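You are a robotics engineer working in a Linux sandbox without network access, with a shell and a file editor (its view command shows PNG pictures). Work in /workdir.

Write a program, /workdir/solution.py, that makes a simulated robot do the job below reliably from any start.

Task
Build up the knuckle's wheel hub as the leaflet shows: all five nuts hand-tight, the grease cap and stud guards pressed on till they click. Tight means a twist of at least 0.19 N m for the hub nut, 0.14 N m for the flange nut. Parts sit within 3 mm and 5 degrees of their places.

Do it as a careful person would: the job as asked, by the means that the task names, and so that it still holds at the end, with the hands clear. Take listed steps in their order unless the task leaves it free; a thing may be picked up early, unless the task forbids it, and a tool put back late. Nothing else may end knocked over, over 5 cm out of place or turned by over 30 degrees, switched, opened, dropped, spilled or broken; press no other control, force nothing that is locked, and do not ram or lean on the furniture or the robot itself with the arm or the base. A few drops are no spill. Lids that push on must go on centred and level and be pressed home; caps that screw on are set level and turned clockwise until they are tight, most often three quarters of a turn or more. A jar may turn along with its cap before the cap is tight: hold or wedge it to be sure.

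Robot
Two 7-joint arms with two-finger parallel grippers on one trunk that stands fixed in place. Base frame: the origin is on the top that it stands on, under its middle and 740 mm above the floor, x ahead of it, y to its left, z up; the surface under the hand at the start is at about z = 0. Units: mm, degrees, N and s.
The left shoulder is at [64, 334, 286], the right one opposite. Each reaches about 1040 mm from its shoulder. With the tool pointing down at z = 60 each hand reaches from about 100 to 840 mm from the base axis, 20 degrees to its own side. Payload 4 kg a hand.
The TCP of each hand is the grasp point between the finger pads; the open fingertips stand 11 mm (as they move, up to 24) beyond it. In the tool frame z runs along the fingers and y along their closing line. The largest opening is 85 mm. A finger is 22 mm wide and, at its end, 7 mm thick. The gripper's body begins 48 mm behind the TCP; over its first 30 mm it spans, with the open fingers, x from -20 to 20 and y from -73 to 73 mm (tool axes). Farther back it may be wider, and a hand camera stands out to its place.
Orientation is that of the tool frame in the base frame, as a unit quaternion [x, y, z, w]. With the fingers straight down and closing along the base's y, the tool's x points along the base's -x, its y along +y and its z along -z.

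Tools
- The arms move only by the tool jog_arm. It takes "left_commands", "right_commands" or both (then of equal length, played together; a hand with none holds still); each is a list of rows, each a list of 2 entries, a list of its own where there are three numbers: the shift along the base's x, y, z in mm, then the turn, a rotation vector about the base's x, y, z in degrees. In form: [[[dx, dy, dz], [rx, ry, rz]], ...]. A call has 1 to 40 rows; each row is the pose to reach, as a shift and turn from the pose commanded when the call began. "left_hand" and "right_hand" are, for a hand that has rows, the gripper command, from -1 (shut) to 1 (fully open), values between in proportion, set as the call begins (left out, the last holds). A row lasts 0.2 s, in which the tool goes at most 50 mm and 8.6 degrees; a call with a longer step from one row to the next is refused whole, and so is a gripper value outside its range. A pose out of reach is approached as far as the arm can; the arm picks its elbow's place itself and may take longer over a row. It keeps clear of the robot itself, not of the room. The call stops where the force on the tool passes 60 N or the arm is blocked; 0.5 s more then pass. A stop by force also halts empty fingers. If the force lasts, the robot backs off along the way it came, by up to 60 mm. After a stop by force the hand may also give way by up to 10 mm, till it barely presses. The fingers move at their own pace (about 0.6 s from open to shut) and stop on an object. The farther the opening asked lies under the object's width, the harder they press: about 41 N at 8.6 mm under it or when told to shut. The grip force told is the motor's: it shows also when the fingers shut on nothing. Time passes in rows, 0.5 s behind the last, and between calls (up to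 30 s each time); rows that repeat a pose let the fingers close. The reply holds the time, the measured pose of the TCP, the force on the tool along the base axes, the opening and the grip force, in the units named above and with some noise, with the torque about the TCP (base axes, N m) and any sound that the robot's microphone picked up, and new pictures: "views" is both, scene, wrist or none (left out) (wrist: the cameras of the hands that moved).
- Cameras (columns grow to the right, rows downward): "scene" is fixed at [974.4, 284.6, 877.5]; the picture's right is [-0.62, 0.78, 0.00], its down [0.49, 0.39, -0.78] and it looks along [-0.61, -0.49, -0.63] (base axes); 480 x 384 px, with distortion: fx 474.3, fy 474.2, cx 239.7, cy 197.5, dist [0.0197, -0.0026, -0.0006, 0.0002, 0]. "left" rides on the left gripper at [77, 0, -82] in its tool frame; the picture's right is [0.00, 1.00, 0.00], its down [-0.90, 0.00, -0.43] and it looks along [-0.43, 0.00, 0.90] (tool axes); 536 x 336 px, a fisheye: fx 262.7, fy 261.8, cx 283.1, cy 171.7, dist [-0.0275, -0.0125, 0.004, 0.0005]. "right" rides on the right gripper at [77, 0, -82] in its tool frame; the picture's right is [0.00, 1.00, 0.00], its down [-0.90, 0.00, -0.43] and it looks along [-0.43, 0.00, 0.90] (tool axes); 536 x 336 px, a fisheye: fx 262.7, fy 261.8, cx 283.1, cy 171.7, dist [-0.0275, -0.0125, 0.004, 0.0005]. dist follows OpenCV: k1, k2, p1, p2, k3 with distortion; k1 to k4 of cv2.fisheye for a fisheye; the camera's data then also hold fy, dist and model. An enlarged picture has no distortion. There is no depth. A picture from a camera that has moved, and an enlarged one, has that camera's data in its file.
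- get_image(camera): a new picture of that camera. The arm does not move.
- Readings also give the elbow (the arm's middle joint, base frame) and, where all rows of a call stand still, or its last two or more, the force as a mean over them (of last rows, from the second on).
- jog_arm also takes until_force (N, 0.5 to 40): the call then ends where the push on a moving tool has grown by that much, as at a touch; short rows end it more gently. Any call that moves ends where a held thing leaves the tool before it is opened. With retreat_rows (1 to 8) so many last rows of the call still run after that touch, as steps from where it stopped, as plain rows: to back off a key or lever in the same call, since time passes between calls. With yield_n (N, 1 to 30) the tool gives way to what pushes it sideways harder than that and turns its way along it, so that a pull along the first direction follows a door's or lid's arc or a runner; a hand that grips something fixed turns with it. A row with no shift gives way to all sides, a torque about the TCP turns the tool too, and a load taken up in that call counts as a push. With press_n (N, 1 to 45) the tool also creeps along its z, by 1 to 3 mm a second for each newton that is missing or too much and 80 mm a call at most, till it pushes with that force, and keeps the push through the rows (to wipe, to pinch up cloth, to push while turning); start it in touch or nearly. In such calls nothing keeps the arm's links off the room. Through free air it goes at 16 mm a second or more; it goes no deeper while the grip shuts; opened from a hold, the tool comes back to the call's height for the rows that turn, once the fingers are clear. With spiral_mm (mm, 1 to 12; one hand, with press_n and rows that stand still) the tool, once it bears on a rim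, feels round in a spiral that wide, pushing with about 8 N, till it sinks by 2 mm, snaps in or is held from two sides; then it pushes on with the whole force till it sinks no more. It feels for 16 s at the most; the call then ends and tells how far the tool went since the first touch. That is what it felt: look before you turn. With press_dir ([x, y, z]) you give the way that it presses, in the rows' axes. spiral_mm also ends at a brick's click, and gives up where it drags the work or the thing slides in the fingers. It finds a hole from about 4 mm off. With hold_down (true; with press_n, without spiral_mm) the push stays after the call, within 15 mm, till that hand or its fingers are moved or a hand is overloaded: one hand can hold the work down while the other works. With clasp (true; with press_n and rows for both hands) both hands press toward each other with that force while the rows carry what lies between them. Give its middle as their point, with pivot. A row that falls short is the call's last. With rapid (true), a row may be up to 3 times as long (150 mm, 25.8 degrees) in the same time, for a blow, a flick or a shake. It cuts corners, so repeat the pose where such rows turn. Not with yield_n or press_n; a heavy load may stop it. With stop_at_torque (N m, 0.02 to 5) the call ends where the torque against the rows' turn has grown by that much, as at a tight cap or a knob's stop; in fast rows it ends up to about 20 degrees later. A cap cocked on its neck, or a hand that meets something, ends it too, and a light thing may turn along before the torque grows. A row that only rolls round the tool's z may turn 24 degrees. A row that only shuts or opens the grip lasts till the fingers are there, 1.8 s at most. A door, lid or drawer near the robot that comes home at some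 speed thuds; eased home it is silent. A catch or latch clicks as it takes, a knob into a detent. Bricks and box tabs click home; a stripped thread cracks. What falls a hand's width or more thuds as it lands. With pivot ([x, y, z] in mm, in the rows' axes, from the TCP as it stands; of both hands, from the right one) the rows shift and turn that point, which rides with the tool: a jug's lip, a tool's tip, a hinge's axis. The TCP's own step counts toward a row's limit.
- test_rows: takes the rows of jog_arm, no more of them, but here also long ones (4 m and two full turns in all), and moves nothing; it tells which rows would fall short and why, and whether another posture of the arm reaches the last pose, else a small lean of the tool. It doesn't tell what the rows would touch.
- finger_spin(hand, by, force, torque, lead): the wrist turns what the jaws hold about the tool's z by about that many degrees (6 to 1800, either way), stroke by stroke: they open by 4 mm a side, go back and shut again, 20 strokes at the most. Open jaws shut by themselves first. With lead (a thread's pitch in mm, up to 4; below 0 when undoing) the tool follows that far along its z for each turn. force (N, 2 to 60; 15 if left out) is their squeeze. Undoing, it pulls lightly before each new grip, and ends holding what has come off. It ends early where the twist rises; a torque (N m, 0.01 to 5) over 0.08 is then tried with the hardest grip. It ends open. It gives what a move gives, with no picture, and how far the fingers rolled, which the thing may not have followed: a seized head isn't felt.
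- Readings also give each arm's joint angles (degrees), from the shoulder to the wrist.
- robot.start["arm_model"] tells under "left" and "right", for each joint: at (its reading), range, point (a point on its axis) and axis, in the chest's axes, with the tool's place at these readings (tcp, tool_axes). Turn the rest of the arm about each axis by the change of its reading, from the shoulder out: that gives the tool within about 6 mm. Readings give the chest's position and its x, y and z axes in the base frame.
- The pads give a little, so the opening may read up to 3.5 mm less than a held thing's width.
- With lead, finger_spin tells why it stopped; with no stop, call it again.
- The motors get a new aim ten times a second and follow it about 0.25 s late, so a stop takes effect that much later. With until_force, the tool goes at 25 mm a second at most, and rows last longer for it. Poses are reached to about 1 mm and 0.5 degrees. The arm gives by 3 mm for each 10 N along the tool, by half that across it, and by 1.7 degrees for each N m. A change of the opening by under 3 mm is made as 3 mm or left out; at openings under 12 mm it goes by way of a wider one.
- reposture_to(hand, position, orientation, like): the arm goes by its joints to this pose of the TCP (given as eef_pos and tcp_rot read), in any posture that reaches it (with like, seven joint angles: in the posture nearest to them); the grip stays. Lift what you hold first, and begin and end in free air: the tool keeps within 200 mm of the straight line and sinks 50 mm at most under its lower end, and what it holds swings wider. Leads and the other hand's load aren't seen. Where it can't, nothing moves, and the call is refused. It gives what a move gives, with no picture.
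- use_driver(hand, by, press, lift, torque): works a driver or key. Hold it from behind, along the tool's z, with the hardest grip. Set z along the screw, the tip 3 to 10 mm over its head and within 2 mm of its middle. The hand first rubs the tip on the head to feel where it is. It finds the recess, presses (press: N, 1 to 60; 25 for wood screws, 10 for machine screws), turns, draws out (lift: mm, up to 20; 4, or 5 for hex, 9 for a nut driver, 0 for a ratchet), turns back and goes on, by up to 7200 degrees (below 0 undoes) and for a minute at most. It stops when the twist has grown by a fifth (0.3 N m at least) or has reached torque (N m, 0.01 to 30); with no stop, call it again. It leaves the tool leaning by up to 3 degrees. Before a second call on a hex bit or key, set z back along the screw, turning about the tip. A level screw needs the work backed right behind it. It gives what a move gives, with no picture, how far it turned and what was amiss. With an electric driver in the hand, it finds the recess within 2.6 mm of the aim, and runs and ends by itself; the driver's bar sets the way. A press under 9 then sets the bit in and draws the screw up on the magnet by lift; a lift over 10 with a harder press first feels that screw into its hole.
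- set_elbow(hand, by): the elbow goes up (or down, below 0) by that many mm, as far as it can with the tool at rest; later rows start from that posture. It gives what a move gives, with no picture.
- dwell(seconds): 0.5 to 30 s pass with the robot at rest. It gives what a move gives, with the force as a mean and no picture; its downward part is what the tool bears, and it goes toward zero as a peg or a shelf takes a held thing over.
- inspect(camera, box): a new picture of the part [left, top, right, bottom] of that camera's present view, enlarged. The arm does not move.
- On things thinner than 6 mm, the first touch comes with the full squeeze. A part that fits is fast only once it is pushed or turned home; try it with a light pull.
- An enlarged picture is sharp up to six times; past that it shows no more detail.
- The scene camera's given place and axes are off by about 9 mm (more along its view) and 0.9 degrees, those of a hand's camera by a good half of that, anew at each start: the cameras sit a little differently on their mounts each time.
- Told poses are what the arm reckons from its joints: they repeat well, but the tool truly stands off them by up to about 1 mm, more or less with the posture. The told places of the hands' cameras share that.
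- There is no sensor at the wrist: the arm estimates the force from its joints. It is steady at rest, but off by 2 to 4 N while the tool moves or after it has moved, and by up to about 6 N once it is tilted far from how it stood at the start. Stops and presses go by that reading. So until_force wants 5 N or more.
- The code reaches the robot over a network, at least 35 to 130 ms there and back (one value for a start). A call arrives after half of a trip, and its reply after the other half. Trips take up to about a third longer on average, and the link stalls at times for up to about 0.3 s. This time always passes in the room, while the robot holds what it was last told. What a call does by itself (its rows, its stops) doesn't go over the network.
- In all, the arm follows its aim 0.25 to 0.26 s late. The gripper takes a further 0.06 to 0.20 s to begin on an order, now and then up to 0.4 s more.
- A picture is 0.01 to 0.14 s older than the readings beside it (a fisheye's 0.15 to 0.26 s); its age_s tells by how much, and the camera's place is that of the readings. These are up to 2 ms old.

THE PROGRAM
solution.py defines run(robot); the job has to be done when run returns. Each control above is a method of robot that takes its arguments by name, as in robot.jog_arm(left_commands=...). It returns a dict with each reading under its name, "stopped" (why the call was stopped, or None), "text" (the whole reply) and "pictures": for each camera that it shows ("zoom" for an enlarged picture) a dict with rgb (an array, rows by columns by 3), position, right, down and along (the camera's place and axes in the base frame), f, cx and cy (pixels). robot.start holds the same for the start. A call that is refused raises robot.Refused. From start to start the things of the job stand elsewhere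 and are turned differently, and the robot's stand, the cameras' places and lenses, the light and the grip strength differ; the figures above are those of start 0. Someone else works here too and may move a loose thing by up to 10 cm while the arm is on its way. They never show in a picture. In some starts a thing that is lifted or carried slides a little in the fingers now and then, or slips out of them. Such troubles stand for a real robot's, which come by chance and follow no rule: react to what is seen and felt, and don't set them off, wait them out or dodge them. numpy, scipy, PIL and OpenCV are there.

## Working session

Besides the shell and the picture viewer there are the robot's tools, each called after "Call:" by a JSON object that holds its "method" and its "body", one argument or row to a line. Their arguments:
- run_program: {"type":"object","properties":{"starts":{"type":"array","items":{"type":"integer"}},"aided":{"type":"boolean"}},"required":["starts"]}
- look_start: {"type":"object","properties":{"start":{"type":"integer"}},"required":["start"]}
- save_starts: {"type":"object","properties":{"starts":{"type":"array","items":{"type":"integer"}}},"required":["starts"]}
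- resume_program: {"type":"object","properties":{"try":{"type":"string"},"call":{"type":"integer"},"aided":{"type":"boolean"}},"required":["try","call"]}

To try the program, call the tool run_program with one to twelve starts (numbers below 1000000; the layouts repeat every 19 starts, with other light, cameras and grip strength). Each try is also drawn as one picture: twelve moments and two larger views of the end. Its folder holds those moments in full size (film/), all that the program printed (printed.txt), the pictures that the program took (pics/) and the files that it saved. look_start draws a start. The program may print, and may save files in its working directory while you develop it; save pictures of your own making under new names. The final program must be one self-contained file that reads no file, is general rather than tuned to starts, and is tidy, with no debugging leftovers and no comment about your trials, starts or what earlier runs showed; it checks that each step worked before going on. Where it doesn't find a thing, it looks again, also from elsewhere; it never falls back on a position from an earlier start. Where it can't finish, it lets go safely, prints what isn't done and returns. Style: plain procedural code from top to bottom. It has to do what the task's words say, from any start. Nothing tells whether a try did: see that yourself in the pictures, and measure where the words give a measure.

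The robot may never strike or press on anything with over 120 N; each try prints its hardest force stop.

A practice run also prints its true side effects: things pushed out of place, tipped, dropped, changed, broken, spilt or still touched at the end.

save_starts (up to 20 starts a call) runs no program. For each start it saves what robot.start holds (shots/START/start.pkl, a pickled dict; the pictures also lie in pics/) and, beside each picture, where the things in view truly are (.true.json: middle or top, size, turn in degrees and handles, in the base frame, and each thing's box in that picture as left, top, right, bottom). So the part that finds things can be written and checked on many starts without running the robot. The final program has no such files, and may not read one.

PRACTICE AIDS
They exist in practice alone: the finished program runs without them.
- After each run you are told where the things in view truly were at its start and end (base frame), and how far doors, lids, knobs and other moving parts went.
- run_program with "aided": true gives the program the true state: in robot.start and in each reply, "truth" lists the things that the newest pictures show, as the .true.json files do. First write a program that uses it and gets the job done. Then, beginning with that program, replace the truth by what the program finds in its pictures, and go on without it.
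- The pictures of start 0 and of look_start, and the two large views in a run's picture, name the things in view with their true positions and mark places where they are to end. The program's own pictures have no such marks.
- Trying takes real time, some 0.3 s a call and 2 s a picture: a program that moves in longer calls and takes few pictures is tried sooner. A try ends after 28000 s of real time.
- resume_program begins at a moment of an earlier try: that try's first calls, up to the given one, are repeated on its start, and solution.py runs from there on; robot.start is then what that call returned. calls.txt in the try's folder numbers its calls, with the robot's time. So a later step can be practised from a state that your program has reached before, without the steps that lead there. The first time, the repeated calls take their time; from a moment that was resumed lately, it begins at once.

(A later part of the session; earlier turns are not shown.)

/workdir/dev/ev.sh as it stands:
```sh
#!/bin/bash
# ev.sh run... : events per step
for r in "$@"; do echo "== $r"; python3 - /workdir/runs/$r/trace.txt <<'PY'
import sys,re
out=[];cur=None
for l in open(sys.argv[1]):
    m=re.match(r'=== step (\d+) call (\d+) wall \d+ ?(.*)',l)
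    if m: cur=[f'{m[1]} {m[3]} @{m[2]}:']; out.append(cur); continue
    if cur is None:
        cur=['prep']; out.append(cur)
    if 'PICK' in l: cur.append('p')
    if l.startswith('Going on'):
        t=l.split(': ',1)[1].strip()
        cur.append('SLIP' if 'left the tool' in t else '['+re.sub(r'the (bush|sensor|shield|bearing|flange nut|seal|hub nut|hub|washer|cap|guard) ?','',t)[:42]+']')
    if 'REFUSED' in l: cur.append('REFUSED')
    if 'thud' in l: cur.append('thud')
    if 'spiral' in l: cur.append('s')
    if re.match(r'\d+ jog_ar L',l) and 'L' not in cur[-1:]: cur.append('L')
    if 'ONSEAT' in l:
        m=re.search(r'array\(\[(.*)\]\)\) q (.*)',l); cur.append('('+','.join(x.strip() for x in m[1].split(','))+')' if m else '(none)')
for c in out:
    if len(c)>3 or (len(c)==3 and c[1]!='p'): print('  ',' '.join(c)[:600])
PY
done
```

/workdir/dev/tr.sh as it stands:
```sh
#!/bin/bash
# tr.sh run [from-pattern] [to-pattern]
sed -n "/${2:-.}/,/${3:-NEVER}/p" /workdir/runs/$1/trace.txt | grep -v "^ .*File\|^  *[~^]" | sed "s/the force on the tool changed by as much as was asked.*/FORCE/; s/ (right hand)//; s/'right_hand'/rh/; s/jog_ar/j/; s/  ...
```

Call:
{"method": "run_program", "body": {
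  "starts": [1000,1001,1002,1003,1004,1005,1006,1007,1008,1009,1010,1011],
  "aided": false
}}

```text
start 1000: the program ran to its end; ended at 2227 s after 616 calls; force stops 0; side effects: none; picture: runs/034_start1000/film.png
truly, at the start (base frame, mm): splash shield middle [225.0, -552.0, 8.0], turned 124.0 degrees; bearing unit middle [432.0, -491.0, 24.0], turned 41.0 degrees; grease seal middle [444.0, -682.0, 4.0], turned 132.0 degrees; wheel hub middle [219.0, 34.0, 34.0], turned 108.0 degrees; hub washer middle [215.0, 85.0, 14.0], turned 90.0 degrees; guide bush middle [354.0, -136.0, 15.0], turned 124.0 degrees; guide bush middle [144.0, 149.0, 15.0], turned -73.0 degrees; speed sensor middle [205.0, -283.0, 29.0], turned -10.0 degrees; flange nut middle [154.0, -112.0, 7.0], turned -106.0 degrees; flange nut middle [346.0, 178.0, 7.0], turned 4.0 degrees; flange nut middle [431.0, -366.0, 7.0], turned 138.0 degrees; flange nut middle [468.0, -273.0, 7.0], turned -92.0 degrees; hub nut middle [399.0, 77.0, 7.0], turned 106.0 degrees; grease cap middle [480.0, -108.0, 12.0], turned -148.0 degrees; stud guard middle [455.0, -196.0, 13.0], turned 44.0 degrees; stud guard middle [394.0, -185.0, 13.0], turned 124.0 degrees
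truly, at the end (base frame, mm): splash shield middle [299.0, -315.0, 237.0], turned 90.0 degrees; bearing unit middle [315.0, -300.0, 231.0], turned 91.0 degrees; grease seal middle [316.0, -300.0, 255.0], turned 177.0 degrees; wheel hub middle [315.0, -300.0, 250.0], turned 0.0 degrees; hub washer middle [315.0, -300.0, 277.0], turned 30.0 degrees; guide bush middle [405.0, -234.0, 220.0], turned 49.0 degrees; guide bush middle [405.0, -362.0, 220.0], turned -163.0 degrees; speed sensor middle [274.0, -213.0, 237.0], turned 110.0 degrees; flange nut middle [351.0, -257.0, 243.0], turned -146.0 degrees; flange nut middle [279.0, -343.0, 243.0], turned -118.0 degrees; flange nut middle [351.0, -343.0, 243.0], turned 62.0 degrees; flange nut middle [279.0, -257.0, 243.0], turned -37.0 degrees; hub nut middle [315.0, -300.0, 285.0], turned 44.0 degrees; grease cap middle [315.0, -300.0, 288.0], turned -162.0 degrees; stud guard middle [281.0, -335.0, 278.0], turned -46.0 degrees; stud guard middle [350.0, -266.0, 278.0], turned 138.0 degrees
finished at 2225.3 wall 3587

start 1001: the program ran to its end; ended at 1965 s after 565 calls; force stops 0; side effects: none; picture: runs/034_start1001/film.png
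truly, at the start (base frame, mm): splash shield middle [225.0, -696.0, 8.0], turned -62.0 degrees; bearing unit middle [435.0, -463.0, 24.0], turned 180.0 degrees; grease seal middle [417.0, -355.0, 4.0], turned -177.0 degrees; wheel hub middle [165.0, -96.0, 38.0], turned -60.0 degrees; hub washer middle [215.0, 85.0, 14.0], turned 90.0 degrees; guide bush middle [190.0, 12.0, 15.0], turned 7.0 degrees; guide bush middle [481.0, 33.0, 15.0], turned -176.0 degrees; speed sensor middle [392.0, -195.0, 19.0], turned -62.0 degrees; flange nut middle [277.0, 22.0, 7.0], turned -117.0 degrees; flange nut middle [483.0, -33.0, 7.0], turned -121.0 degrees; flange nut middle [119.0, 69.0, 7.0], turned -130.0 degrees; flange nut middle [381.0, 154.0, 7.0], turned -11.0 degrees; hub nut middle [381.0, -97.0, 7.0], turned 75.0 degrees; grease cap middle [422.0, 73.0, 12.0], turned 60.0 degrees; stud guard middle [323.0, -142.0, 13.0], turned -55.0 degrees; stud guard middle [424.0, -56.0, 13.0], turned 173.0 degrees
truly, at the end (base frame, mm): splash shield middle [299.0, -315.0, 237.0], turned 90.0 degrees; bearing unit middle [315.0, -300.0, 231.0], turned -90.0 degrees; grease seal middle [315.0, -300.0, 255.0], turned -162.0 degrees; wheel hub middle [315.0, -300.0, 250.0], turned -90.0 degrees; hub washer middle [315.0, -299.0, 277.0], turned 30.0 degrees; guide bush middle [405.0, -234.0, 220.0], turned -50.0 degrees; guide bush middle [405.0, -362.0, 220.0], turned 138.0 degrees; speed sensor middle [274.0, -213.0, 237.0], turned -141.0 degrees; flange nut middle [279.0, -257.0, 243.0], turned 179.0 degrees; flange nut middle [351.0, -343.0, 243.0], turned -169.0 degrees; flange nut middle [351.0, -257.0, 243.0], turned 140.0 degrees; flange nut middle [279.0, -343.0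, 243.0], turned -87.0 degrees; hub nut middle [315.0, -300.0, 285.0], turned 26.0 degrees; grease cap middle [315.0, -300.0, 288.0], turned 16.0 degrees; stud guard middle [350.0, -334.0, 278.0], turned -175.0 degrees; stud guard middle [350.0, -265.0, 278.0], turned 145.0 degrees
finished at 1964.1 wall 3175

start 1002: the program ran to its end; ended at 1973 s after 576 calls; force stops 0; side effects: none; picture: runs/034_start1002/film.png
truly, at the start (base frame, mm): splash shield middle [218.0, -541.0, 8.0], turned -98.0 degrees; bearing unit middle [406.0, -541.0, 24.0], turned -67.0 degrees; grease seal middle [389.0, -731.0, 4.0], turned -132.0 degrees; wheel hub middle [205.0, -129.0, 38.0], turned 175.0 degrees; hub washer middle [215.0, 85.0, 14.0], turned 90.0 degrees; guide bush middle [193.0, 28.0, 15.0], turned 153.0 degrees; guide bush middle [149.0, 173.0, 15.0], turned -59.0 degrees; speed sensor middle [293.0, 80.0, 19.0], turned -6.0 degrees; flange nut middle [379.0, -77.0, 7.0], turned -164.0 degrees; flange nut middle [121.0, 21.0, 7.0], turned 89.0 degrees; flange nut middle [348.0, 170.0, 7.0], turned -138.0 degrees; flange nut middle [371.0, -155.0, 7.0], turned 31.0 degrees; hub nut middle [498.0, 21.0, 7.0], turned -1.0 degrees; grease cap middle [235.0, 225.0, 12.0], turned -11.0 degrees; stud guard middle [301.0, -142.0, 13.0], turned 95.0 degrees; stud guard middle [428.0, 1.0, 13.0], turned 12.0 degrees
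truly, at the end (base frame, mm): splash shield middle [299.0, -315.0, 237.0], turned 90.0 degrees; bearing unit middle [315.0, -300.0, 231.0], turned -90.0 degrees; grease seal middle [315.0, -301.0, 255.0], turned -72.0 degrees; wheel hub middle [315.0, -300.0, 250.0], turned 90.0 degrees; hub washer middle [316.0, -300.0, 277.0], turned 30.0 degrees; guide bush middle [405.0, -234.0, 220.0], turned 95.0 degrees; guide bush middle [405.0, -362.0, 220.0], turned -149.0 degrees; speed sensor middle [274.0, -213.0, 237.0], turned 49.0 degrees; flange nut middle [279.0, -257.0, 243.0], turned 163.0 degrees; flange nut middle [279.0, -343.0, 243.0], turned -30.0 degrees; flange nut middle [351.0, -343.0, 243.0], turned 82.0 degrees; flange nut middle [351.0, -257.0, 243.0], turned -9.0 degrees; hub nut middle [315.0, -300.0, 285.0], turned -50.0 degrees; grease cap middle [315.0, -300.0, 288.0], turned -70.0 degrees; stud guard middle [350.0, -265.0, 278.0], turned 70.0 degrees; stud guard middle [280.0, -335.0, 278.0], turned -33.0 degrees
finished at 1971.2 wall 3284

start 1003: the program ran to its end; ended at 1985 s after 580 calls; force stops 0; side effects: none; picture: runs/034_start1003/film.png
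truly, at the start (base frame, mm): splash shield middle [178.0, -684.0, 8.0], turned 35.0 degrees; bearing unit middle [336.0, -484.0, 24.0], turned -75.0 degrees; grease seal middle [422.0, -758.0, 4.0], turned -25.0 degrees; wheel hub middle [138.0, -89.0, 38.0], turned -155.0 degrees; hub washer middle [215.0, 85.0, 14.0], turned 90.0 degrees; guide bush middle [480.0, 24.0, 15.0], turned -107.0 degrees; guide bush middle [400.0, 4.0, 15.0], turned -130.0 degrees; speed sensor middle [329.0, 98.0, 19.0], turned 148.0 degrees; flange nut middle [405.0, 67.0, 7.0], turned 150.0 degrees; flange nut middle [129.0, 47.0, 7.0], turned -25.0 degrees; flange nut middle [401.0, -356.0, 7.0], turned -173.0 degrees; flange nut middle [462.0, 131.0, 7.0], turned -179.0 degrees; hub nut middle [460.0, -316.0, 7.0], turned 88.0 degrees; grease cap middle [429.0, 181.0, 12.0], turned 85.0 degrees; stud guard middle [135.0, 8.0, 13.0], turned 169.0 degrees; stud guard middle [360.0, -135.0, 13.0], turned -39.0 degrees
truly, at the end (base frame, mm): splash shield middle [299.0, -315.0, 237.0], turned 90.0 degrees; bearing unit middle [315.0, -300.0, 231.0], turned -90.0 degrees; grease seal middle [315.0, -300.0, 255.0], turned 34.0 degrees; wheel hub middle [315.0, -300.0, 250.0], turned 180.0 degrees; hub washer middle [315.0, -300.0, 277.0], turned 30.0 degrees; guide bush middle [405.0, -362.0, 220.0], turned -150.0 degrees; guide bush middle [405.0, -234.0, 220.0], turned -158.0 degrees; speed sensor middle [274.0, -213.0, 237.0], turned -154.0 degrees; flange nut middle [279.0, -343.0, 243.0], turned 135.0 degrees; flange nut middle [279.0, -257.0, 243.0], turned -105.0 degrees; flange nut middle [351.0, -257.0, 243.0], turned -118.0 degrees; flange nut middle [351.0, -343.0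, 243.0], turned 74.0 degrees; hub nut middle [315.0, -300.0, 285.0], turned 72.0 degrees; grease cap middle [315.0, -300.0, 288.0], turned 40.0 degrees; stud guard middle [280.0, -266.0, 278.0], turned 68.0 degrees; stud guard middle [350.0, -266.0, 278.0], turned -48.0 degrees
finished at 1983.3 wall 3142

start 1004: the program ran to its end; ended at 1999 s after 568 calls; force stops 0; side effects: none; picture: runs/034_start1004/film.png
truly, at the start (base frame, mm): splash shield middle [260.0, -685.0, 8.0], turned -95.0 degrees; bearing unit middle [407.0, -507.0, 24.0], turned 156.0 degrees; grease seal middle [436.0, -731.0, 4.0], turned 146.0 degrees; wheel hub middle [339.0, 187.0, 38.0], turned -108.0 degrees; hub washer middle [215.0, 85.0, 14.0], turned 90.0 degrees; guide bush middle [387.0, -84.0, 15.0], turned 91.0 degrees; guide bush middle [91.0, -59.0, 15.0], turned -142.0 degrees; speed sensor middle [200.0, 124.0, 19.0], turned -53.0 degrees; flange nut middle [347.0, 68.0, 7.0], turned -57.0 degrees; flange nut middle [159.0, -165.0, 7.0], turned -104.0 degrees; flange nut middle [374.0, -24.0, 7.0], turned 91.0 degrees; flange nut middle [431.0, -203.0, 7.0], turned -100.0 degrees; hub nut middle [143.0, -71.0, 7.0], turned -148.0 degrees; grease cap middle [251.0, -150.0, 12.0], turned -71.0 degrees; stud guard middle [477.0, -93.0, 13.0], turned 27.0 degrees; stud guard middle [448.0, -259.0, 13.0], turned -1.0 degrees
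truly, at the end (base frame, mm): splash shield middle [299.0, -317.0, 237.0], turned 90.0 degrees; bearing unit middle [315.0, -300.0, 231.0], turned -89.0 degrees; grease seal middle [315.0, -300.0, 255.0], turned -168.0 degrees; wheel hub middle [315.0, -300.0, 250.0], turned 180.0 degrees; hub washer middle [315.0, -300.0, 277.0], turned 30.0 degrees; guide bush middle [405.0, -234.0, 220.0], turned 64.0 degrees; guide bush middle [405.0, -362.0, 220.0], turned 140.0 degrees; speed sensor middle [274.0, -213.0, 237.0], turned -35.0 degrees; flange nut middle [279.0, -343.0, 243.0], turned 163.0 degrees; flange nut middle [351.0, -343.0, 243.0], turned -169.0 degrees; flange nut middle [279.0, -257.0, 243.0], turned 13.0 degrees; flange nut middle [351.0, -257.0, 243.0], turned -118.0 degrees; hub nut middle [315.0, -300.0, 285.0], turned 129.0 degrees; grease cap middle [315.0, -300.0, 288.0], turned -86.0 degrees; stud guard middle [281.0, -335.0, 278.0], turned -12.0 degrees; stud guard middle [350.0, -266.0, 278.0], turned 28.0 degrees
finished at 1997.3 wall 3119

start 1005: the program ran to its end; ended at 2000 s after 562 calls; force stops 0; side effects: none; picture: runs/034_start1005/film.png
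truly, at the start (base frame, mm): splash shield middle [193.0, -532.0, 8.0], turned 71.0 degrees; bearing unit middle [407.0, -520.0, 24.0], turned 20.0 degrees; grease seal middle [404.0, -687.0, 4.0], turned -125.0 degrees; wheel hub middle [145.0, 49.0, 38.0], turned 19.0 degrees; hub washer middle [215.0, 135.0, 14.0], turned 90.0 degrees; guide bush middle [101.0, -40.0, 15.0], turned 60.0 degrees; guide bush middle [180.0, -51.0, 15.0], turned -29.0 degrees; speed sensor middle [222.0, -75.0, 19.0], turned -49.0 degrees; flange nut middle [458.0, -86.0, 7.0], turned -158.0 degrees; flange nut middle [475.0, -270.0, 7.0], turned 136.0 degrees; flange nut middle [367.0, 107.0, 7.0], turned 113.0 degrees; flange nut middle [404.0, -202.0, 7.0], turned -133.0 degrees; hub nut middle [129.0, 184.0, 7.0], turned 112.0 degrees; grease cap middle [286.0, 261.0, 12.0], turned 146.0 degrees; stud guard middle [395.0, -47.0, 13.0], turned -81.0 degrees; stud guard middle [259.0, -61.0, 13.0], turned 180.0 degrees
truly, at the end (base frame, mm): splash shield middle [300.0, -265.0, 237.0], turned 90.0 degrees; bearing unit middle [315.0, -250.0, 231.0], turned 90.0 degrees; grease seal middle [315.0, -250.0, 255.0], turned -64.0 degrees; wheel hub middle [315.0, -250.0, 250.0], turned 1.0 degrees; hub washer middle [315.0, -251.0, 277.0], turned 31.0 degrees; guide bush middle [405.0, -312.0, 220.0], turned 74.0 degrees; guide bush middle [405.0, -184.0, 220.0], turned -120.0 degrees; speed sensor middle [274.0, -163.0, 237.0], turned 12.0 degrees; flange nut middle [279.0, -293.0, 243.0], turned 167.0 degrees; flange nut middle [279.0, -207.0, 243.0], turned 119.0 degrees; flange nut middle [351.0, -293.0, 243.0], turned 10.0 degrees; flange nut middle [351.0, -207.0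, 243.0], turned -117.0 degrees; hub nut middle [315.0, -250.0, 285.0], turned 26.0 degrees; grease cap middle [315.0, -250.0, 288.0], turned 86.0 degrees; stud guard middle [280.0, -216.0, 278.0], turned -117.0 degrees; stud guard middle [350.0, -215.0, 278.0], turned 103.0 degrees
finished at 1998.5 wall 3241

start 1006: the program ran to its end; ended at 1117 s after 326 calls; force stops 0; side effects: none; picture: runs/034_start1006/film.png
truly, at the start (base frame, mm): splash shield middle [246.0, -597.0, 8.0], turned -180.0 degrees; bearing unit middle [412.0, -616.0, 24.0], turned -169.0 degrees; grease seal middle [433.0, -471.0, 4.0], turned 35.0 degrees; wheel hub middle [81.0, -125.0, 38.0], turned -73.0 degrees; hub washer middle [215.0, 85.0, 14.0], turned 90.0 degrees; guide bush middle [282.0, 16.0, 15.0], turned -24.0 degrees; guide bush middle [171.0, 17.0, 15.0], turned -124.0 degrees; speed sensor middle [283.0, -36.0, 19.0], turned -68.0 degrees; flange nut middle [457.0, -329.0, 7.0], turned 135.0 degrees; flange nut middle [379.0, -46.0, 7.0], turned 167.0 degrees; flange nut middle [462.0, -248.0, 7.0], turned -121.0 degrees; flange nut middle [379.0, -161.0, 7.0], turned 75.0 degrees; hub nut middle [111.0, 58.0, 7.0], turned 141.0 degrees; grease cap middle [319.0, 132.0, 12.0], turned 112.0 degrees; stud guard middle [445.0, -134.0, 13.0], turned 149.0 degrees; stud guard middle [265.0, -166.0, 13.0], turned 111.0 degrees
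truly, at the end (base frame, mm): splash shield middle [299.0, -316.0, 237.0], turned 90.0 degrees; bearing unit middle [315.0, -300.0, 231.0], turned -90.0 degrees; grease seal middle [433.0, -471.0, 4.0], turned 35.0 degrees; wheel hub middle [81.0, -125.0, 38.0], turned -73.0 degrees; hub washer middle [215.0, 85.0, 14.0], turned 90.0 degrees; guide bush middle [405.0, -362.0, 220.0], turned -85.0 degrees; guide bush middle [405.0, -234.0, 220.0], turned 176.0 degrees; speed sensor middle [274.0, -213.0, 237.0], turned -128.0 degrees; flange nut middle [351.0, -257.0, 243.0], turned 154.0 degrees; flange nut middle [279.0, -343.0, 243.0], turned 79.0 degrees; flange nut middle [279.0, -257.0, 243.0], turned -122.0 degrees; flange nut middle [379.0, -161.0, 7.0], turned 75.0 degrees; hub nut middle [111.0, 58.0, 7.0], turned 141.0 degrees; grease cap middle [319.0, 132.0, 12.0], turned 112.0 degrees; stud guard middle [445.0, -134.0, 13.0], turned 149.0 degrees; stud guard middle [265.0, -166.0, 13.0], turned 111.0 degrees
 File "solution.py", line 1789, in install
    raise RuntimeError(f'the {kind} could not be fitted')
RuntimeError: the flange nut could not be fitted

failed in step flange nut 1115.2

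start 1007: the program ran to its end; ended at 2380 s after 675 calls; force stops 0; side effects: none; picture: runs/034_start1007/film.png
truly, at the start (base frame, mm): splash shield middle [198.0, -703.0, 8.0], turned -178.0 degrees; bearing unit middle [407.0, -583.0, 24.0], turned 10.0 degrees; grease seal middle [415.0, -385.0, 4.0], turned -122.0 degrees; wheel hub middle [144.0, -14.0, 38.0], turned 0.0 degrees; hub washer middle [215.0, 85.0, 14.0], turned 90.0 degrees; guide bush middle [215.0, -68.0, 13.0], turned 42.0 degrees; guide bush middle [430.0, -90.0, 15.0], turned 27.0 degrees; speed sensor middle [233.0, -256.0, 29.0], turned 48.0 degrees; flange nut middle [410.0, 58.0, 7.0], turned -166.0 degrees; flange nut middle [65.0, 47.0, 7.0], turned -114.0 degrees; flange nut middle [283.0, 83.0, 7.0], turned 135.0 degrees; flange nut middle [229.0, 162.0, 7.0], turned -125.0 degrees; hub nut middle [91.0, -177.0, 7.0], turned 164.0 degrees; grease cap middle [166.0, 154.0, 12.0], turned 96.0 degrees; stud guard middle [406.0, -228.0, 13.0], turned 37.0 degrees; stud guard middle [384.0, -97.0, 13.0], turned -113.0 degrees
truly, at the end (base frame, mm): splash shield middle [299.0, -317.0, 237.0], turned 90.0 degrees; bearing unit middle [315.0, -300.0, 231.0], turned 90.0 degrees; grease seal middle [316.0, -300.0, 255.0], turned -111.0 degrees; wheel hub middle [315.0, -300.0, 250.0], turned -90.0 degrees; hub washer middle [315.0, -300.0, 277.0], turned 30.0 degrees; guide bush middle [405.0, -362.0, 220.0], turned -38.0 degrees; guide bush middle [405.0, -234.0, 220.0], turned 12.0 degrees; speed sensor middle [274.0, -213.0, 237.0], turned 165.0 degrees; flange nut middle [279.0, -257.0, 243.0], turned 134.0 degrees; flange nut middle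 [351.0, -343.0, 243.0], turned 131.0 degrees; flange nut middle [351.0, -257.0, 243.0], turned 66.0 degrees; flange nut middle [279.0, -343.0, 243.0], turned 150.0 degrees; hub nut middle [315.0, -300.0, 285.0], turned 91.0 degrees; grease cap middle [315.0, -300.0, 288.0], turned 21.0 degrees; stud guard middle [280.0, -266.0, 278.0], turned 136.0 degrees; stud guard middle [350.0, -266.0, 278.0], turned -133.0 degrees
finished at 2378.1 wall 4180

start 1008: the program ran to its end; ended at 2155 s after 584 calls; force stops 0; side effects: none; picture: runs/034_start1008/film.png
truly, at the start (base frame, mm): splash shield middle [242.0, -581.0, 8.0], turned -2.0 degrees; bearing unit middle [405.0, -465.0, 24.0], turned -82.0 degrees; grease seal middle [410.0, -659.0, 4.0], turned 4.0 degrees; wheel hub middle [408.0, -74.0, 38.0], turned 98.0 degrees; hub washer middle [215.0, 85.0, 14.0], turned 90.0 degrees; guide bush middle [485.0, -288.0, 15.0], turned -124.0 degrees; guide bush middle [80.0, -175.0, 15.0], turned 135.0 degrees; speed sensor middle [195.0, 176.0, 19.0], turned 60.0 degrees; flange nut middle [158.0, -145.0, 7.0], turned 40.0 degrees; flange nut middle [244.0, 10.0, 7.0], turned -170.0 degrees; flange nut middle [294.0, -160.0, 7.0], turned -123.0 degrees; flange nut middle [451.0, 162.0, 7.0], turned -13.0 degrees; hub nut middle [314.0, 173.0, 7.0], turned -91.0 degrees; grease cap middle [420.0, -288.0, 12.0], turned -62.0 degrees; stud guard middle [281.0, -61.0, 13.0], turned 10.0 degrees; stud guard middle [373.0, 92.0, 13.0], turned 174.0 degrees
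truly, at the end (base frame, mm): splash shield middle [299.0, -315.0, 237.0], turned 90.0 degrees; bearing unit middle [315.0, -300.0, 231.0], turned -90.0 degrees; grease seal middle [315.0, -300.0, 255.0], turned 64.0 degrees; wheel hub middle [315.0, -300.0, 250.0], turned 90.0 degrees; hub washer middle [315.0, -300.0, 277.0], turned 29.0 degrees; guide bush middle [405.0, -234.0, 220.0], turned -108.0 degrees; guide bush middle [405.0, -362.0, 220.0], turned -15.0 degrees; speed sensor middle [274.0, -213.0, 237.0], turned 87.0 degrees; flange nut middle [351.0, -257.0, 243.0], turned -24.0 degrees; flange nut middle [279.0, -257.0, 243.0], turned 118.0 degrees; flange nut middle [351.0, -343.0, 243.0], turned 117.0 degrees; flange nut middle [279.0, -343.0, 243.0], turned -89.0 degrees; hub nut middle [315.0, -300.0, 285.0], turned -171.0 degrees; grease cap middle [315.0, -300.0, 288.0], turned -65.0 degrees; stud guard middle [350.0, -265.0, 278.0], turned -24.0 degrees; stud guard middle [280.0, -265.0, 278.0], turned 115.0 degrees
finished at 2153.6 wall 3802

start 1009: the program ran to its end; ended at 2072 s after 588 calls; force stops 0; side effects: none; picture: runs/034_start1009/film.png
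truly, at the start (base frame, mm): splash shield middle [217.0, -626.0, 8.0], turned -30.0 degrees; bearing unit middle [310.0, -400.0, 24.0], turned -60.0 degrees; grease seal middle [396.0, -636.0, 4.0], turned -118.0 degrees; wheel hub middle [233.0, -56.0, 38.0], turned 175.0 degrees; hub washer middle [215.0, 185.0, 14.0], turned 90.0 degrees; guide bush middle [471.0, -332.0, 15.0], turned 17.0 degrees; guide bush middle [479.0, -217.0, 15.0], turned 103.0 degrees; speed sensor middle [224.0, 87.0, 8.0], turned -6.0 degrees; flange nut middle [324.0, 204.0, 7.0], turned 96.0 degrees; flange nut middle [147.0, 56.0, 7.0], turned -140.0 degrees; flange nut middle [394.0, -24.0, 7.0], turned 12.0 degrees; flange nut middle [443.0, 19.0, 7.0], turned -72.0 degrees; hub nut middle [48.0, 82.0, 7.0], turned -22.0 degrees; grease cap middle [84.0, -101.0, 12.0], turned 161.0 degrees; stud guard middle [455.0, 103.0, 13.0], turned 42.0 degrees; stud guard middle [431.0, -72.0, 13.0], turned -147.0 degrees
truly, at the end (base frame, mm): splash shield middle [299.0, -217.0, 237.0], turned 90.0 degrees; bearing unit middle [315.0, -200.0, 231.0], turned -90.0 degrees; grease seal middle [316.0, -200.0, 255.0], turned -55.0 degrees; wheel hub middle [315.0, -200.0, 250.0], turned 180.0 degrees; hub washer middle [316.0, -200.0, 277.0], turned 45.0 degrees; guide bush middle [405.0, -134.0, 220.0], turned 45.0 degrees; guide bush middle [405.0, -262.0, 220.0], turned 104.0 degrees; speed sensor middle [274.0, -113.0, 237.0], turned -77.0 degrees; flange nut middle [279.0, -157.0, 243.0], turned 87.0 degrees; flange nut middle [351.0, -243.0, 243.0], turned 133.0 degrees; flange nut middle [351.0, -157.0, 243.0], turned -25.0 degrees; flange nut middle [279.0, -243.0, 243.0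], turned -103.0 degrees; hub nut middle [315.0, -200.0, 285.0], turned -122.0 degrees; grease cap middle [315.0, -200.0, 288.0], turned 176.0 degrees; stud guard middle [350.0, -235.0, 278.0], turned -12.0 degrees; stud guard middle [281.0, -165.0, 278.0], turned -178.0 degrees
finished at 2071.1 wall 3498

start 1010: the program ran to its end; ended at 1874 s after 534 calls; force stops 0; side effects: none; picture: runs/034_start1010/film.png
truly, at the start (base frame, mm): splash shield middle [237.0, -557.0, 8.0], turned 13.0 degrees; bearing unit middle [437.0, -494.0, 24.0], turned 120.0 degrees; grease seal middle [381.0, -749.0, 4.0], turned 117.0 degrees; wheel hub middle [155.0, -88.0, 38.0], turned -64.0 degrees; hub washer middle [215.0, 85.0, 14.0], turned 90.0 degrees; guide bush middle [368.0, -128.0, 15.0], turned -26.0 degrees; guide bush middle [458.0, 37.0, 15.0], turned -165.0 degrees; speed sensor middle [466.0, -26.0, 19.0], turned -54.0 degrees; flange nut middle [450.0, -30.0, 7.0], turned 50.0 degrees; flange nut middle [450.0, -263.0, 7.0], turned -8.0 degrees; flange nut middle [363.0, 60.0, 7.0], turned -30.0 degrees; flange nut middle [276.0, 151.0, 7.0], turned -137.0 degrees; hub nut middle [274.0, 236.0, 7.0], turned 107.0 degrees; grease cap middle [430.0, -194.0, 12.0], turned 43.0 degrees; stud guard middle [389.0, 8.0, 13.0], turned 82.0 degrees; stud guard middle [358.0, 185.0, 13.0], turned 176.0 degrees
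truly, at the end (base frame, mm): splash shield middle [299.0, -316.0, 237.0], turned 90.0 degrees; bearing unit middle [315.0, -300.0, 231.0], turned 89.0 degrees; grease seal middle [316.0, -301.0, 255.0], turned 178.0 degrees; wheel hub middle [315.0, -300.0, 250.0], turned -90.0 degrees; hub washer middle [315.0, -300.0, 277.0], turned 30.0 degrees; guide bush middle [405.0, -234.0, 220.0], turned -40.0 degrees; guide bush middle [405.0, -362.0, 220.0], turned 150.0 degrees; speed sensor middle [274.0, -213.0, 237.0], turned -51.0 degrees; flange nut middle [351.0, -343.0, 243.0], turned -2.0 degrees; flange nut middle [351.0, -257.0, 243.0], turned 20.0 degrees; flange nut middle [279.0, -257.0, 243.0], turned -106.0 degrees; flange nut middle [279.0, -343.0, 243.0], turned 80.0 degrees; hub nut middle [315.0, -300.0, 285.0], turned 27.0 degrees; grease cap middle [315.0, -300.0, 288.0], turned 12.0 degrees; stud guard middle [280.0, -266.0, 278.0], turned 32.0 degrees; stud guard middle [281.0, -335.0, 278.0], turned 122.0 degrees
finished at 1872.4 wall 3011

start 1011: the program ran to its end; ended at 2217 s after 663 calls; force stops 0; side effects: none; picture: runs/034_start1011/film.png
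truly, at the start (base frame, mm): splash shield middle [217.0, -525.0, 8.0], turned -178.0 degrees; bearing unit middle [408.0, -538.0, 24.0], turned -10.0 degrees; grease seal middle [254.0, -824.0, 4.0], turned 84.0 degrees; wheel hub middle [155.0, -77.0, 38.0], turned -7.0 degrees; hub washer middle [215.0, 85.0, 14.0], turned 90.0 degrees; guide bush middle [415.0, -398.0, 15.0], turned 55.0 degrees; guide bush middle [432.0, -247.0, 15.0], turned 112.0 degrees; speed sensor middle [176.0, 80.0, 19.0], turned -168.0 degrees; flange nut middle [330.0, 176.0, 7.0], turned -127.0 degrees; flange nut middle [301.0, 105.0, 7.0], turned 1.0 degrees; flange nut middle [404.0, -135.0, 7.0], turned -180.0 degrees; flange nut middle [144.0, 7.0, 7.0], turned -119.0 degrees; hub nut middle [192.0, 20.0, 7.0], turned -29.0 degrees; grease cap middle [129.0, 137.0, 12.0], turned 36.0 degrees; stud guard middle [381.0, -2.0, 13.0], turned 29.0 degrees; stud guard middle [393.0, -47.0, 13.0], turned 64.0 degrees
truly, at the end (base frame, mm): splash shield middle [300.0, -315.0, 237.0], turned 90.0 degrees; bearing unit middle [315.0, -300.0, 231.0], turned 90.0 degrees; grease seal middle [315.0, -300.0, 255.0], turned 173.0 degrees; wheel hub middle [315.0, -300.0, 250.0], turned -90.0 degrees; hub washer middle [315.0, -300.0, 277.0], turned 30.0 degrees; guide bush middle [405.0, -234.0, 220.0], turned 85.0 degrees; guide bush middle [405.0, -362.0, 220.0], turned -34.0 degrees; speed sensor middle [274.0, -213.0, 237.0], turned 134.0 degrees; flange nut middle [279.0, -343.0, 243.0], turned 153.0 degrees; flange nut middle [351.0, -343.0, 243.0], turned -78.0 degrees; flange nut middle [351.0, -257.0, 243.0], turned 141.0 degrees; flange nut middle [279.0, -257.0, 243.0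], turned -146.0 degrees; hub nut middle [315.0, -300.0, 285.0], turned -111.0 degrees; grease cap middle [315.0, -300.0, 288.0], turned -38.0 degrees; stud guard middle [280.0, -265.0, 278.0], turned -13.0 degrees; stud guard middle [350.0, -265.0, 278.0], turned 36.0 degrees
finished at 2215.5 wall 3632
```

```bash
cd /workdir; for i in $(seq 1000 1011); do dev/ev.sh 034_start$i | grep -v "flange nut @[0-9]*: p s ([^)]*) ([^)]*)$\|hub nut @[0-9]*: p s ([^)]*) ([^)]*)$\|: p s ([^)]*)$\|cap @[0-9]*: ([^)]*) p \(s \)\?([^)]*)$" | cut -c1-330; done; dev/tr.sh 034_start1006 "step 8 " | head -90
```

```text
== 034_start1000
   2 sensor @112: L p s (-0.5,0.4,0.1)
   6 flange nut @236: p thud SLIP (none) p s (10.2,1.2,1.3) (-0.3,0.6,0.4)
   10 hub @384: p p [is no longer where it was] p (1.4,0.5,0.2)
== 034_start1001
== 034_start1002
== 034_start1003
   15 guard @489: p (3.9,0.7,0.4) p (2.9,0.4,0.4)
== 034_start1004
   8 flange nut @300: L p s (9.8,0.4,1.) (-2.7,1.3,0.4)
== 034_start1005
   1 bush @88: L p (0.3,1.6,0.7)
   11 washer @371: p (7.9,1.9,1.1) p [is not in the fingers] (2.3,1.5,0.8)
== 034_start1006
   7 flange nut @246: p s (10.1,1.1,1.2) [the hand fell short of its aim] [the hand fell short of its aim] [the hand fell short of its aim] [the hand fell short of its aim] [the hand fell short of its aim] [the hand fell short of its aim] [the hand fell short of its aim] [the hand fell short of its aim] [the hand fell short of i
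== 034_start1007
   2 sensor @136: L p s (-0.6,0.6,0.2)
   3 shield @183: p [does not sit in the fingers as it should] (none) p (1.6,0.5,0.4)
   8 flange nut @379: p p s (10.3,0.7,1.1) (-1.7,1.5,0.5)
   12 hub nut @502: p SLIP (none) p s (7.3,1.7,0.2) (-0.9,2.8,1.7)
== 034_start1008
   7 flange nut @242: p [is not in the fingers] p s (9.3,1.,0.8) (-0.8,1.9,0.8)
   8 flange nut @290: p [is no longer where it was] p p s (10.1,1.4,0.8) (0.9,0.5,0.6)
== 034_start1009
   5 flange nut @181: p [is not in the fingers] p s (10.4,0.3,1.) (2.1,0.5,1.2)
   13 cap @430: (0.8,0.4,0.1) L p (-0.9,0.2,0.5)
   15 guard @500: p (3.9,1.,0.1) p (2.6,0.7,0.1)
== 034_start1010
== 034_start1011
   1 bush @89: p [has slipped out] SLIP p SLIP p p p (1.7,0.5,0.5)
   7 flange nut @333: p SLIP (none) p s (10.1,0.3,0.9) (-0.6,1.1,0.5)
   9 seal @426: p SLIP (none) p (-0.6,0.4,0.5)
```

```bash
cd /workdir; dev/tr.sh 034_start1006 "step 7 " | head -70 | cut -c1-330; grep -n "fell short\|short" runs/034_start1006/trace.txt | head -5
```

```text
=== step 7 call 246 wall 1436 flange nut
247 j 3 t836 [335.8 -250. 430.7] F [-1.7 0.4 -0.5] op 26.4 0 q3 -9 
 PICK flange nut [378.3 -45.6 -0.2] yaw 46.4 axis [0. -0.] tilt 0 slant 0 askew 0
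248 repost 0 t852 [379. -45.4 429.5] F [-1.2 0.9 1.2] op 26.4 0 q3 -1 
249 j 15 {rh: -0.32} t856 [378.1 -45.5 123.2] F [-0.1 0.4 1.2] op 29.3 0 q3 -2 
250 look
251 j 5 t861 [377.6 -45.6 44.6] F [-0.6 -0.2 1.1] op 29.3 0 q3 -2 
252 j 3 {'until_force': 14} t862 [378.4 -45.5 25.5] F [-1.8 2.3 0.8] op 29.3 0 q3 -1 
253 j 1 {rh: -1.0} t863 [378.4 -45.4 25.6] F [-1.8 2.5 1.] op 17.1 27 q3 -1 
254 j 3 t864 [377.8 -44.9 55.7] F [-0.8 0.1 0.1] op 17.1 26 q3 -2 
255 look
 INHAND flange nut shift [-0.5 -0.2 -0.4] turn [-0. 0.1 -0.7] rel [61.9 254.5 29.3] yaw -12.5 axis [0.3 0.3] q 0.65
256 j 26 t874 [279.6 -343.2 293.3] F [-0.1 0.4 1.3] op 17.1 27 q3 20 
257 look
 INHAND flange nut shift [0.2 -0. -0.] turn [-0.1 1.3 -0.1] rel [-36. -43.2 266.9] yaw -29.7 axis [-1.6 -0.1] q 0.66
258 j 2 t875 [280.9 -342.4 293.8] F [-1.2 1.2 1.6] op 17.1 26 q3 20 
259 j 7 {'until_force': 10} t877 [280.1 -342.9 274.8] F [-2.8 0.5 -0.6] op 16.8 26 q3 20 stopped in row 7: FORCE
260 look
 INHAND flange nut shift [0.2 0. -0.1] turn [-0.1 1.9 1.9] rel [-36.2 -42.9 248.4] yaw -32.1 axis [-1.7 0.2] q 0.61
261 j 2 {'press_n': 12, 'spiral_mm': 4, 'press_dir': [-0.0, -0.0, -1.0]} t883 [279.2 -343.3 272.1] F [-0.5 1.6 0.5] op 16.8 27 q3 20 the right tool went since the first touch: [-0.6, -0.6, 0
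262 j 1 {'until_force': 10} t884 [279.2 -343.4 272.1] F [-1.7 1.5 5.5] op 16.8 27 q3 20 
263 look
 INHAND flange nut shift [-0.1 -0. -0.] turn [-0. -0.2 0.1] rel [-36.7 -43.3 245.8] yaw -31.9 axis [-2.5 0.] q 0.61
264 j 1 {rh: -0.36} t886 [279.2 -343.3 272.] F [-0.9 1.2 0.3] op 27.3 0 q3 20 
265 j 6 t888 [308.9 -344.8 428.2] F [-1.2 -0.2 0.4] op 27.3 0 q3 18 
266 repost 0 t890 [334.8 -336. 430.1] F [-1.3 0.9 0.8] op 27.3 0 q3 0 
267 j 4 t891 [281.2 -336.6 353.1] F [0.8 2.1 1.2] op 27.3 0 q3 0 
268 look
 ONSEAT flange nut ('[-36.5 -44. 247.4] yaw -31.6 axis [1. 0.6]', array([10.1, 1.1, 1.2])) q 0.62
269 j 3 t892 [335.6 -336. 430.9] F [-2.4 0.7 -0.2] op 27.3 0 q3 0 
270 j 1 t893 [309.7 -344.8 430.4] F [0.5 -0.3 1.2] op 27.3 0 q3 2 
271 j 7 {rh: -0.34} t895 [278. -342.4 290.8] F [-0.4 -0.6 1.2] op 27.3 0 q3 1 
272 j 2 t896 [279.3 -343. 291.7] F [1.8 1.3 -0.1] op 27.3 0 q3 1 
273 j 4 {'until_force': 12} t898 [279.3 -342.6 276.] F [-0.9 0.4 1.2] op 27.3 0 q3 1 
274 finger 0 {'by': 1080, 'lead': 1.5, 'torque': 0.25} t959 [279.4 -342.6 271.7] F [0.4 -0.3 -0.3] op 26.4 0 q3 -20 fingers rolled: 890.0 | strokes: 6
275 finger 0 {'by': 1080, 'lead': 1.5, 'torque': 0.25} t1021 [278.9 -342.4 268.6] F [-1. 0.9 2.] op 26.4 0 q3 -44 fingers rolled: 810.0 | strokes: 6
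276 finger 0 {'by': 1080, 'lead': 1.5, 'torque': 0.25} t1072 [279.9 -342.9 265.8] F [-1.5 -0.1 0.8] op 26.4 0 q3 -56 fingers rolled: 502.0 | strokes: 5 | stopped: the twist at the wrist rose
277 set_el 0 {'by': 200} t1075 [279.9 -342.9 265.8] F [-0.8 -0.3 0.7] op 26.4 0 q3 -50 
278 j 31 t1078 [278.5 -343.3 279.] F [0.5 1.8 -1.5] op 26.4 0 q3 -34 
Going on after trouble with the flange nut: the hand fell short of its aim
279 set_el 0 {'by': 200} t1079 [278.4 -343.3 279.2] F [0.6 1.8 -1.4] op 26.4 0 q3 -34 
280 j 18 t1080 [278.1 -344.3 278.1] F [0.5 1.2 -1.3] op 26.4 0 q3 -34 
Going on after trouble with the flange nut: the hand fell short of its aim
281 set_el 0 {'by': 200} t1080 [278.1 -344.3 278.1] F [0.5 1.2 -1.3] op 26.4 0 q3 -34 
282 j 18 t1081 [277.2 -344.4 278.] F [1.5 1.6 -0.8] op 26.4 0 q3 -34 
Going on after trouble with the flange nut: the hand fell short of its aim
283 set_el 0 {'by': 200} t1082 [277.2 -344.4 278.] F [1.5 1.6 -0.9] op 26.4 0 q3 -34 
284 j 18 t1083 [276.4 -345.2 278.3] F [1.9 1.1 -0.2] op 26.4 0 q3 -34 
Going on after trouble with the flange nut: the hand fell short of its aim
285 set_el 0 {'by': 200} t1084 [276.3 -345.3 278.2] F [1.5 0.9 -0.3] op 26.4 0 q3 -34 
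286 j 18 t1084 [276.3 -345.3 278.2] F [1.2 0.8 -0.4] op 26.4 0 q3 -34 
Going on after trouble with the flange nut: the hand fell short of its aim
287 set_el 0 {'by': 200} t1085 [276.3 -345.3 278.2] F [1.2 0.9 -0.4] op 26.4 0 q3 -34 
288 j 18 t1086 [275.2 -346.4 278.] F [1.2 0.5 0.2] op 26.4 0 q3 -34 
Going on after trouble with the flange nut: the hand fell short of its aim
289 set_el 0 {'by': 200} t1087 [275.3 -346.3 278.] F [1.2 0.4 0.3] op 26.4 0 q3 -34 
290 j 18 t1088 [275.6 -346.4 276.9] F [0.4 1.5 0.5] op 26.4 0 q3 -34 
Going on after trouble with the flange nut: the hand fell short of its aim
291 set_el 0 {'by': 200} t1088 [275.6 -346.3 276.9] F [0.3 1.6 0.4] op 26.4 0 q3 -34 
292 j 18 t1089 [274.5 -347.4 276.9] F [0.6 0.5 0.2] op 26.4 0 q3 -34 
Going on after trouble with the flange nut: the hand fell short of its aim
293 set_el 0 {'by': 200} t1090 [274.5 -347.3 276.9] F [0.6 0.5 0.2] op 26.4 0 q3 -34 
294 j 18 t1091 [273.8 -347.5 276.9] F [0. -0.2 0.] op 26.4 0 q3 -34 
Going on after trouble with the flange nut: the hand fell short of its aim
295 set_el 0 {'by': 200} t1092 [273.8 -347.5 276.8] F [0. -0.2 0.] op 26.4 0 q3 -34 
296 j 18 t1092 [273.8 -347.6 276.8] F [0. 0.2 -0.6] op 26.4 0 q3 -33 
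Going on after trouble with the flange nut: the hand fell short of its aim
297 set_el 0 {'by': 200} t1093 [273.8 -347.6 276.9] F [0. 0.2 -0.7] op 26.4 0 q3 -33 
298 j 17 t1094 [272.7 -347.9 276.6] F [0.2 1.5 0.] op 26.4 0 q3 -33 
Going on after trouble with the flange nut: the hand fell short of its aim
357:Going on after trouble with the flange nut: the hand fell short of its aim
360:Going on after trouble with the flange nut: the hand fell short of its aim
363:Going on after trouble with the flange nut: the hand fell short of its aim
366:Going on after trouble with the flange nut: the hand fell short of its aim
369:Going on after trouble with the flange nut: the hand fell short of its aim
```

```bash
cd /workdir; dev/tr.sh 034_start1005 "step 11 " "step 12 " | tail -32; dev/tr.sh 034_start1003 "step 15 " "step 16 " | tail -42
```

```text
 INHAND washer shift [-1.5 -0.1 -1.1] turn [-0.1 0. -0.] rel [-102.5 385. 39.9] yaw -0.6 axis [0.4 0.3] q 0.64
381 j 9 t1506 [253.7 -9.1 190.] F [-1.2 1.6 0.7] op 32.1 24 q3 5 
382 j 14 t1509 [316.8 -252. 322.] F [-1.5 0.9 -0.5] op 32.1 24 q3 23 
383 look
 INHAND washer shift [-0. -0. -0.] turn [0. -0.6 0.] rel [-0.1 -0.8 300.2] yaw -59.9 axis [0.4 -0.1] q 0.62
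384 j 2 t1510 [317.6 -250.9 321.6] F [-0.7 0.5 -1.] op 32.1 24 q3 23 
385 j 6 {'until_force': 10} t1512 [317. -250.7 302.4] F [-3.4 1.2 5.4] op 32.1 24 q3 23 
386 look
 INHAND washer shift [-0. -0. 0.] turn [0. -1.5 0.1] rel [0. 0.6 280.5] yaw -60.0 axis [1.8 -0.9] q 0.57
387 j 1 {rh: -0.06} t1514 [317. -250.9 302.4] F [-1.1 1.1 -0.2] op 40.0 0 q3 23 
388 j 6 t1516 [314.5 -250.8 428.] F [0.1 1. -0.4] op 40.0 0 q3 21 
389 repost 0 t1518 [369.1 -243.4 429.9] F [-1.3 -0.6 0.8] op 40.0 0 q3 12 
390 j 3 t1520 [314.2 -244. 380.5] F [-1.8 0. 1.2] op 40.0 0 q3 12 
391 look
 ONSEAT washer ('[1.7 -1. 283.9] yaw -0.0 axis [0.2 -1.1]', array([7.9, 1.9, 1.1])) q 0.51
 PICK washer [315.1 -250.1 283.8] yaw -0.1 axis [-0. 0.] tilt 0 slant 0 askew 0
392 j 2 t1523 [369.5 -243. 430.1] F [-1.4 0.3 -1.] op 40.0 0 q3 12 
393 j 3 t1524 [314.2 -250. 429.9] F [-0.6 0.4 1.4] op 40.0 0 q3 9 
394 j 3 {rh: -0.01} t1525 [315.8 -250.6 392.] F [-0.6 1. 0.3] op 42.9 0 q3 9 
395 j 5 t1528 [314.7 -249.7 325.1] F [-2. -0.5 0.6] op 42.9 0 q3 9 
396 j 3 {'until_force': 14} t1530 [315.4 -249.7 305.2] F [0.8 0.7 0.9] op 42.9 0 q3 9 
397 j 4 {'press_n': 8, 'press_dir': [0, 0, -1]} t1532 [315.8 -250.2 297.3] F [-1.9 -0.3 5.2] op 42.9 3 q3 9 
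398 j 1 {rh: -1.0} t1533 [316. -249.6 303.3] F [-4.5 -1.3 14.8] op 15.1 23 q3 9 
399 j 1 {rh: -0.01} t1534 [316. -249.6 303.2] F [-2.8 -0.7 -0.8] op 42.1 0 q3 9 
Going on after trouble with the washer: the washer is not in the fingers
400 j 9 t1537 [314.2 -250.4 422.8] F [-1.7 -1. -0.5] op 42.1 0 q3 8 
401 j 2 t1538 [315.1 -250.3 430.6] F [-2.3 1.6 -0.3] op 42.1 0 q3 8 
402 j 3 t1539 [369.3 -243.6 429.8] F [-0.7 -0.5 2.3] op 42.1 0 q3 9 
403 j 3 t1540 [314.4 -243. 379.5] F [-0.6 0. 0.2] op 42.1 0 q3 9 
404 look
 ONSEAT washer ('[-1.5 0.1 278.3] yaw 0.0 axis [-0.8 -0.2]', array([2.3, 1.5, 0.8])) q 0.53
=== step 12 call 404 wall 2456 hub nut
501 j 10 t1848 [280.9 -266.8 322.7] F [-1.7 -0.6 0.3] op 17.2 44 q3 24 
502 look
 INHAND guard shift [0.1 0. 0.] turn [-0. 0.2 0.1] rel [-33.8 34.7 295.5] yaw -105.3 axis [-0. 0.4] q 0.84
503 j 2 t1849 [279.5 -266.6 323.] F [-1. -0.8 0.5] op 17.2 44 q3 24 
504 j 9 {'until_force': 10} t1852 [279.6 -267.5 295.8] F [0.6 -0.7 1.3] op 17.2 43 q3 24 stopped in row 9: FORCE
505 look
 INHAND guard shift [-0. -0. -0.] turn [0. -0. -0.1] rel [-35. 34.2 268.6] yaw -104.6 axis [-0.2 -0.1] q 0.81
506 j 10 {'press_n': 28, 'press_dir': [-0.0, -0.0, -1.0]} t1854 [280.2 -267.8 294.5] F [-5.8 -4. 28.] op 17.2 44 q3 24 heard: snap
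507 j 1 {rh: -0.41} t1856 [280.2 -267.8 294.3] F [-0.5 -0.2 0.7] op 25.0 0 q3 24 
508 j 6 t1858 [306. -287.9 420.] F [0.6 -0.4 0.8] op 25.0 0 q3 21 
509 j 2 t1859 [306. -287.8 429.6] F [-0.3 -1.3 0.2] op 25.0 0 q3 21 
510 repost 0 t1863 [337.7 -267.7 430.5] F [-1.4 -0.4 1.4] op 25.0 0 q3 3 
511 j 3 t1864 [284.5 -268.6 390.5] F [0.5 -0.2 1.2] op 25.0 0 q3 3 
512 look
 ONSEAT guard ('[-34.4 33.9 269.4] yaw 0.1 axis [0.4 0.1]', array([3.9, 0.7, 0.4])) q 0.78
 PICK guard [279.7 -265.5 269.4] yaw 0.0 axis [0. -0.] tilt 0 slant 0 askew 0
513 j 2 t1871 [338.8 -267.9 430.3] F [-1.4 -0.9 -0.3] op 25.0 0 q3 2 
514 j 7 t1873 [299.8 -259.4 429.9] F [-0.5 0. -1.1] op 25.0 0 q3 -3 
515 j 3 {rh: -0.36} t1874 [291.6 -261.2 388.] F [-0.7 -0.3 0.8] op 28.1 0 q3 -4 
516 j 5 t1878 [279.7 -266.1 317.3] F [0. -0.1 0.9] op 28.1 0 q3 -4 
517 j 2 t1879 [280.5 -265.4 316.2] F [-0.5 0. 0.6] op 28.1 0 q3 -4 
518 j 3 {'until_force': 14} t1881 [279. -265.7 296.5] F [-0.4 -1. 0.7] op 28.1 0 q3 -4 
519 j 1 {rh: -1.0} t1882 [279.3 -265.4 296.7] F [0.8 0.7 1.6] op 17.2 44 q3 -4 
520 j 3 t1883 [279.4 -265.2 326.9] F [-1.3 -0.7 -0.8] op 17.2 44 q3 -4 heard: pop
521 look
 INHAND guard shift [1.2 -0. 1.] turn [-0.1 -0. 0.] rel [-33.9 33.6 298.6] yaw 0.1 axis [0.2 0.4] q 0.81
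522 j 4 t1885 [278.1 -264.4 323.4] F [-0.4 0.6 0.1] op 17.2 44 q3 -4 
523 look
 INHAND guard shift [-0. 0. 0.] turn [0. -0. -0.] rel [-35.1 34.5 295.1] yaw 0.0 axis [-0. 0.1] q 0.83
524 j 2 t1887 [278.9 -264.5 323.7] F [-0.6 0.4 0.8] op 17.2 45 q3 -4 
525 j 9 {'until_force': 10} t1889 [279.1 -265. 297.9] F [-0.7 -0.3 1.6] op 17.2 44 q3 -4 stopped in row 9: FORCE
526 look
 INHAND guard shift [-0. 0. -0.] turn [-0. -0. -0.] rel [-34.1 34. 269.6] yaw 0.4 axis [0. -0.1] q 0.78
527 j 10 {'press_n': 28, 'press_dir': [-0.0, -0.0, -1.0]} t1892 [279.2 -265.1 296.6] F [-6. -3.4 27.3] op 17.2 44 q3 -4 heard: snap
528 j 1 {rh: -0.41} t1894 [279.1 -265.1 296.5] F [-0.8 -0.1 0.5] op 25.0 0 q3 -4 
529 j 6 t1895 [299.5 -258.6 418.9] F [-0.1 -1.2 -0.2] op 25.0 0 q3 -4 
530 j 2 t1896 [299.2 -257.9 430.] F [-0.4 -0.9 0.5] op 25.0 0 q3 -4 
531 j 7 t1898 [338.8 -268. 430.] F [-1.3 -0.5 0.3] op 25.0 0 q3 1 
532 j 3 t1900 [284.4 -268. 391.] F [-0.3 -1.1 1.] op 25.0 0 q3 0 
533 look
 ONSEAT guard ('[-34.4 34.2 268.4] yaw 0.1 axis [0.4 0.1]', array([2.9, 0.4, 0.4])) q 0.81
=== step 16 call 533 wall 2979 guard
```

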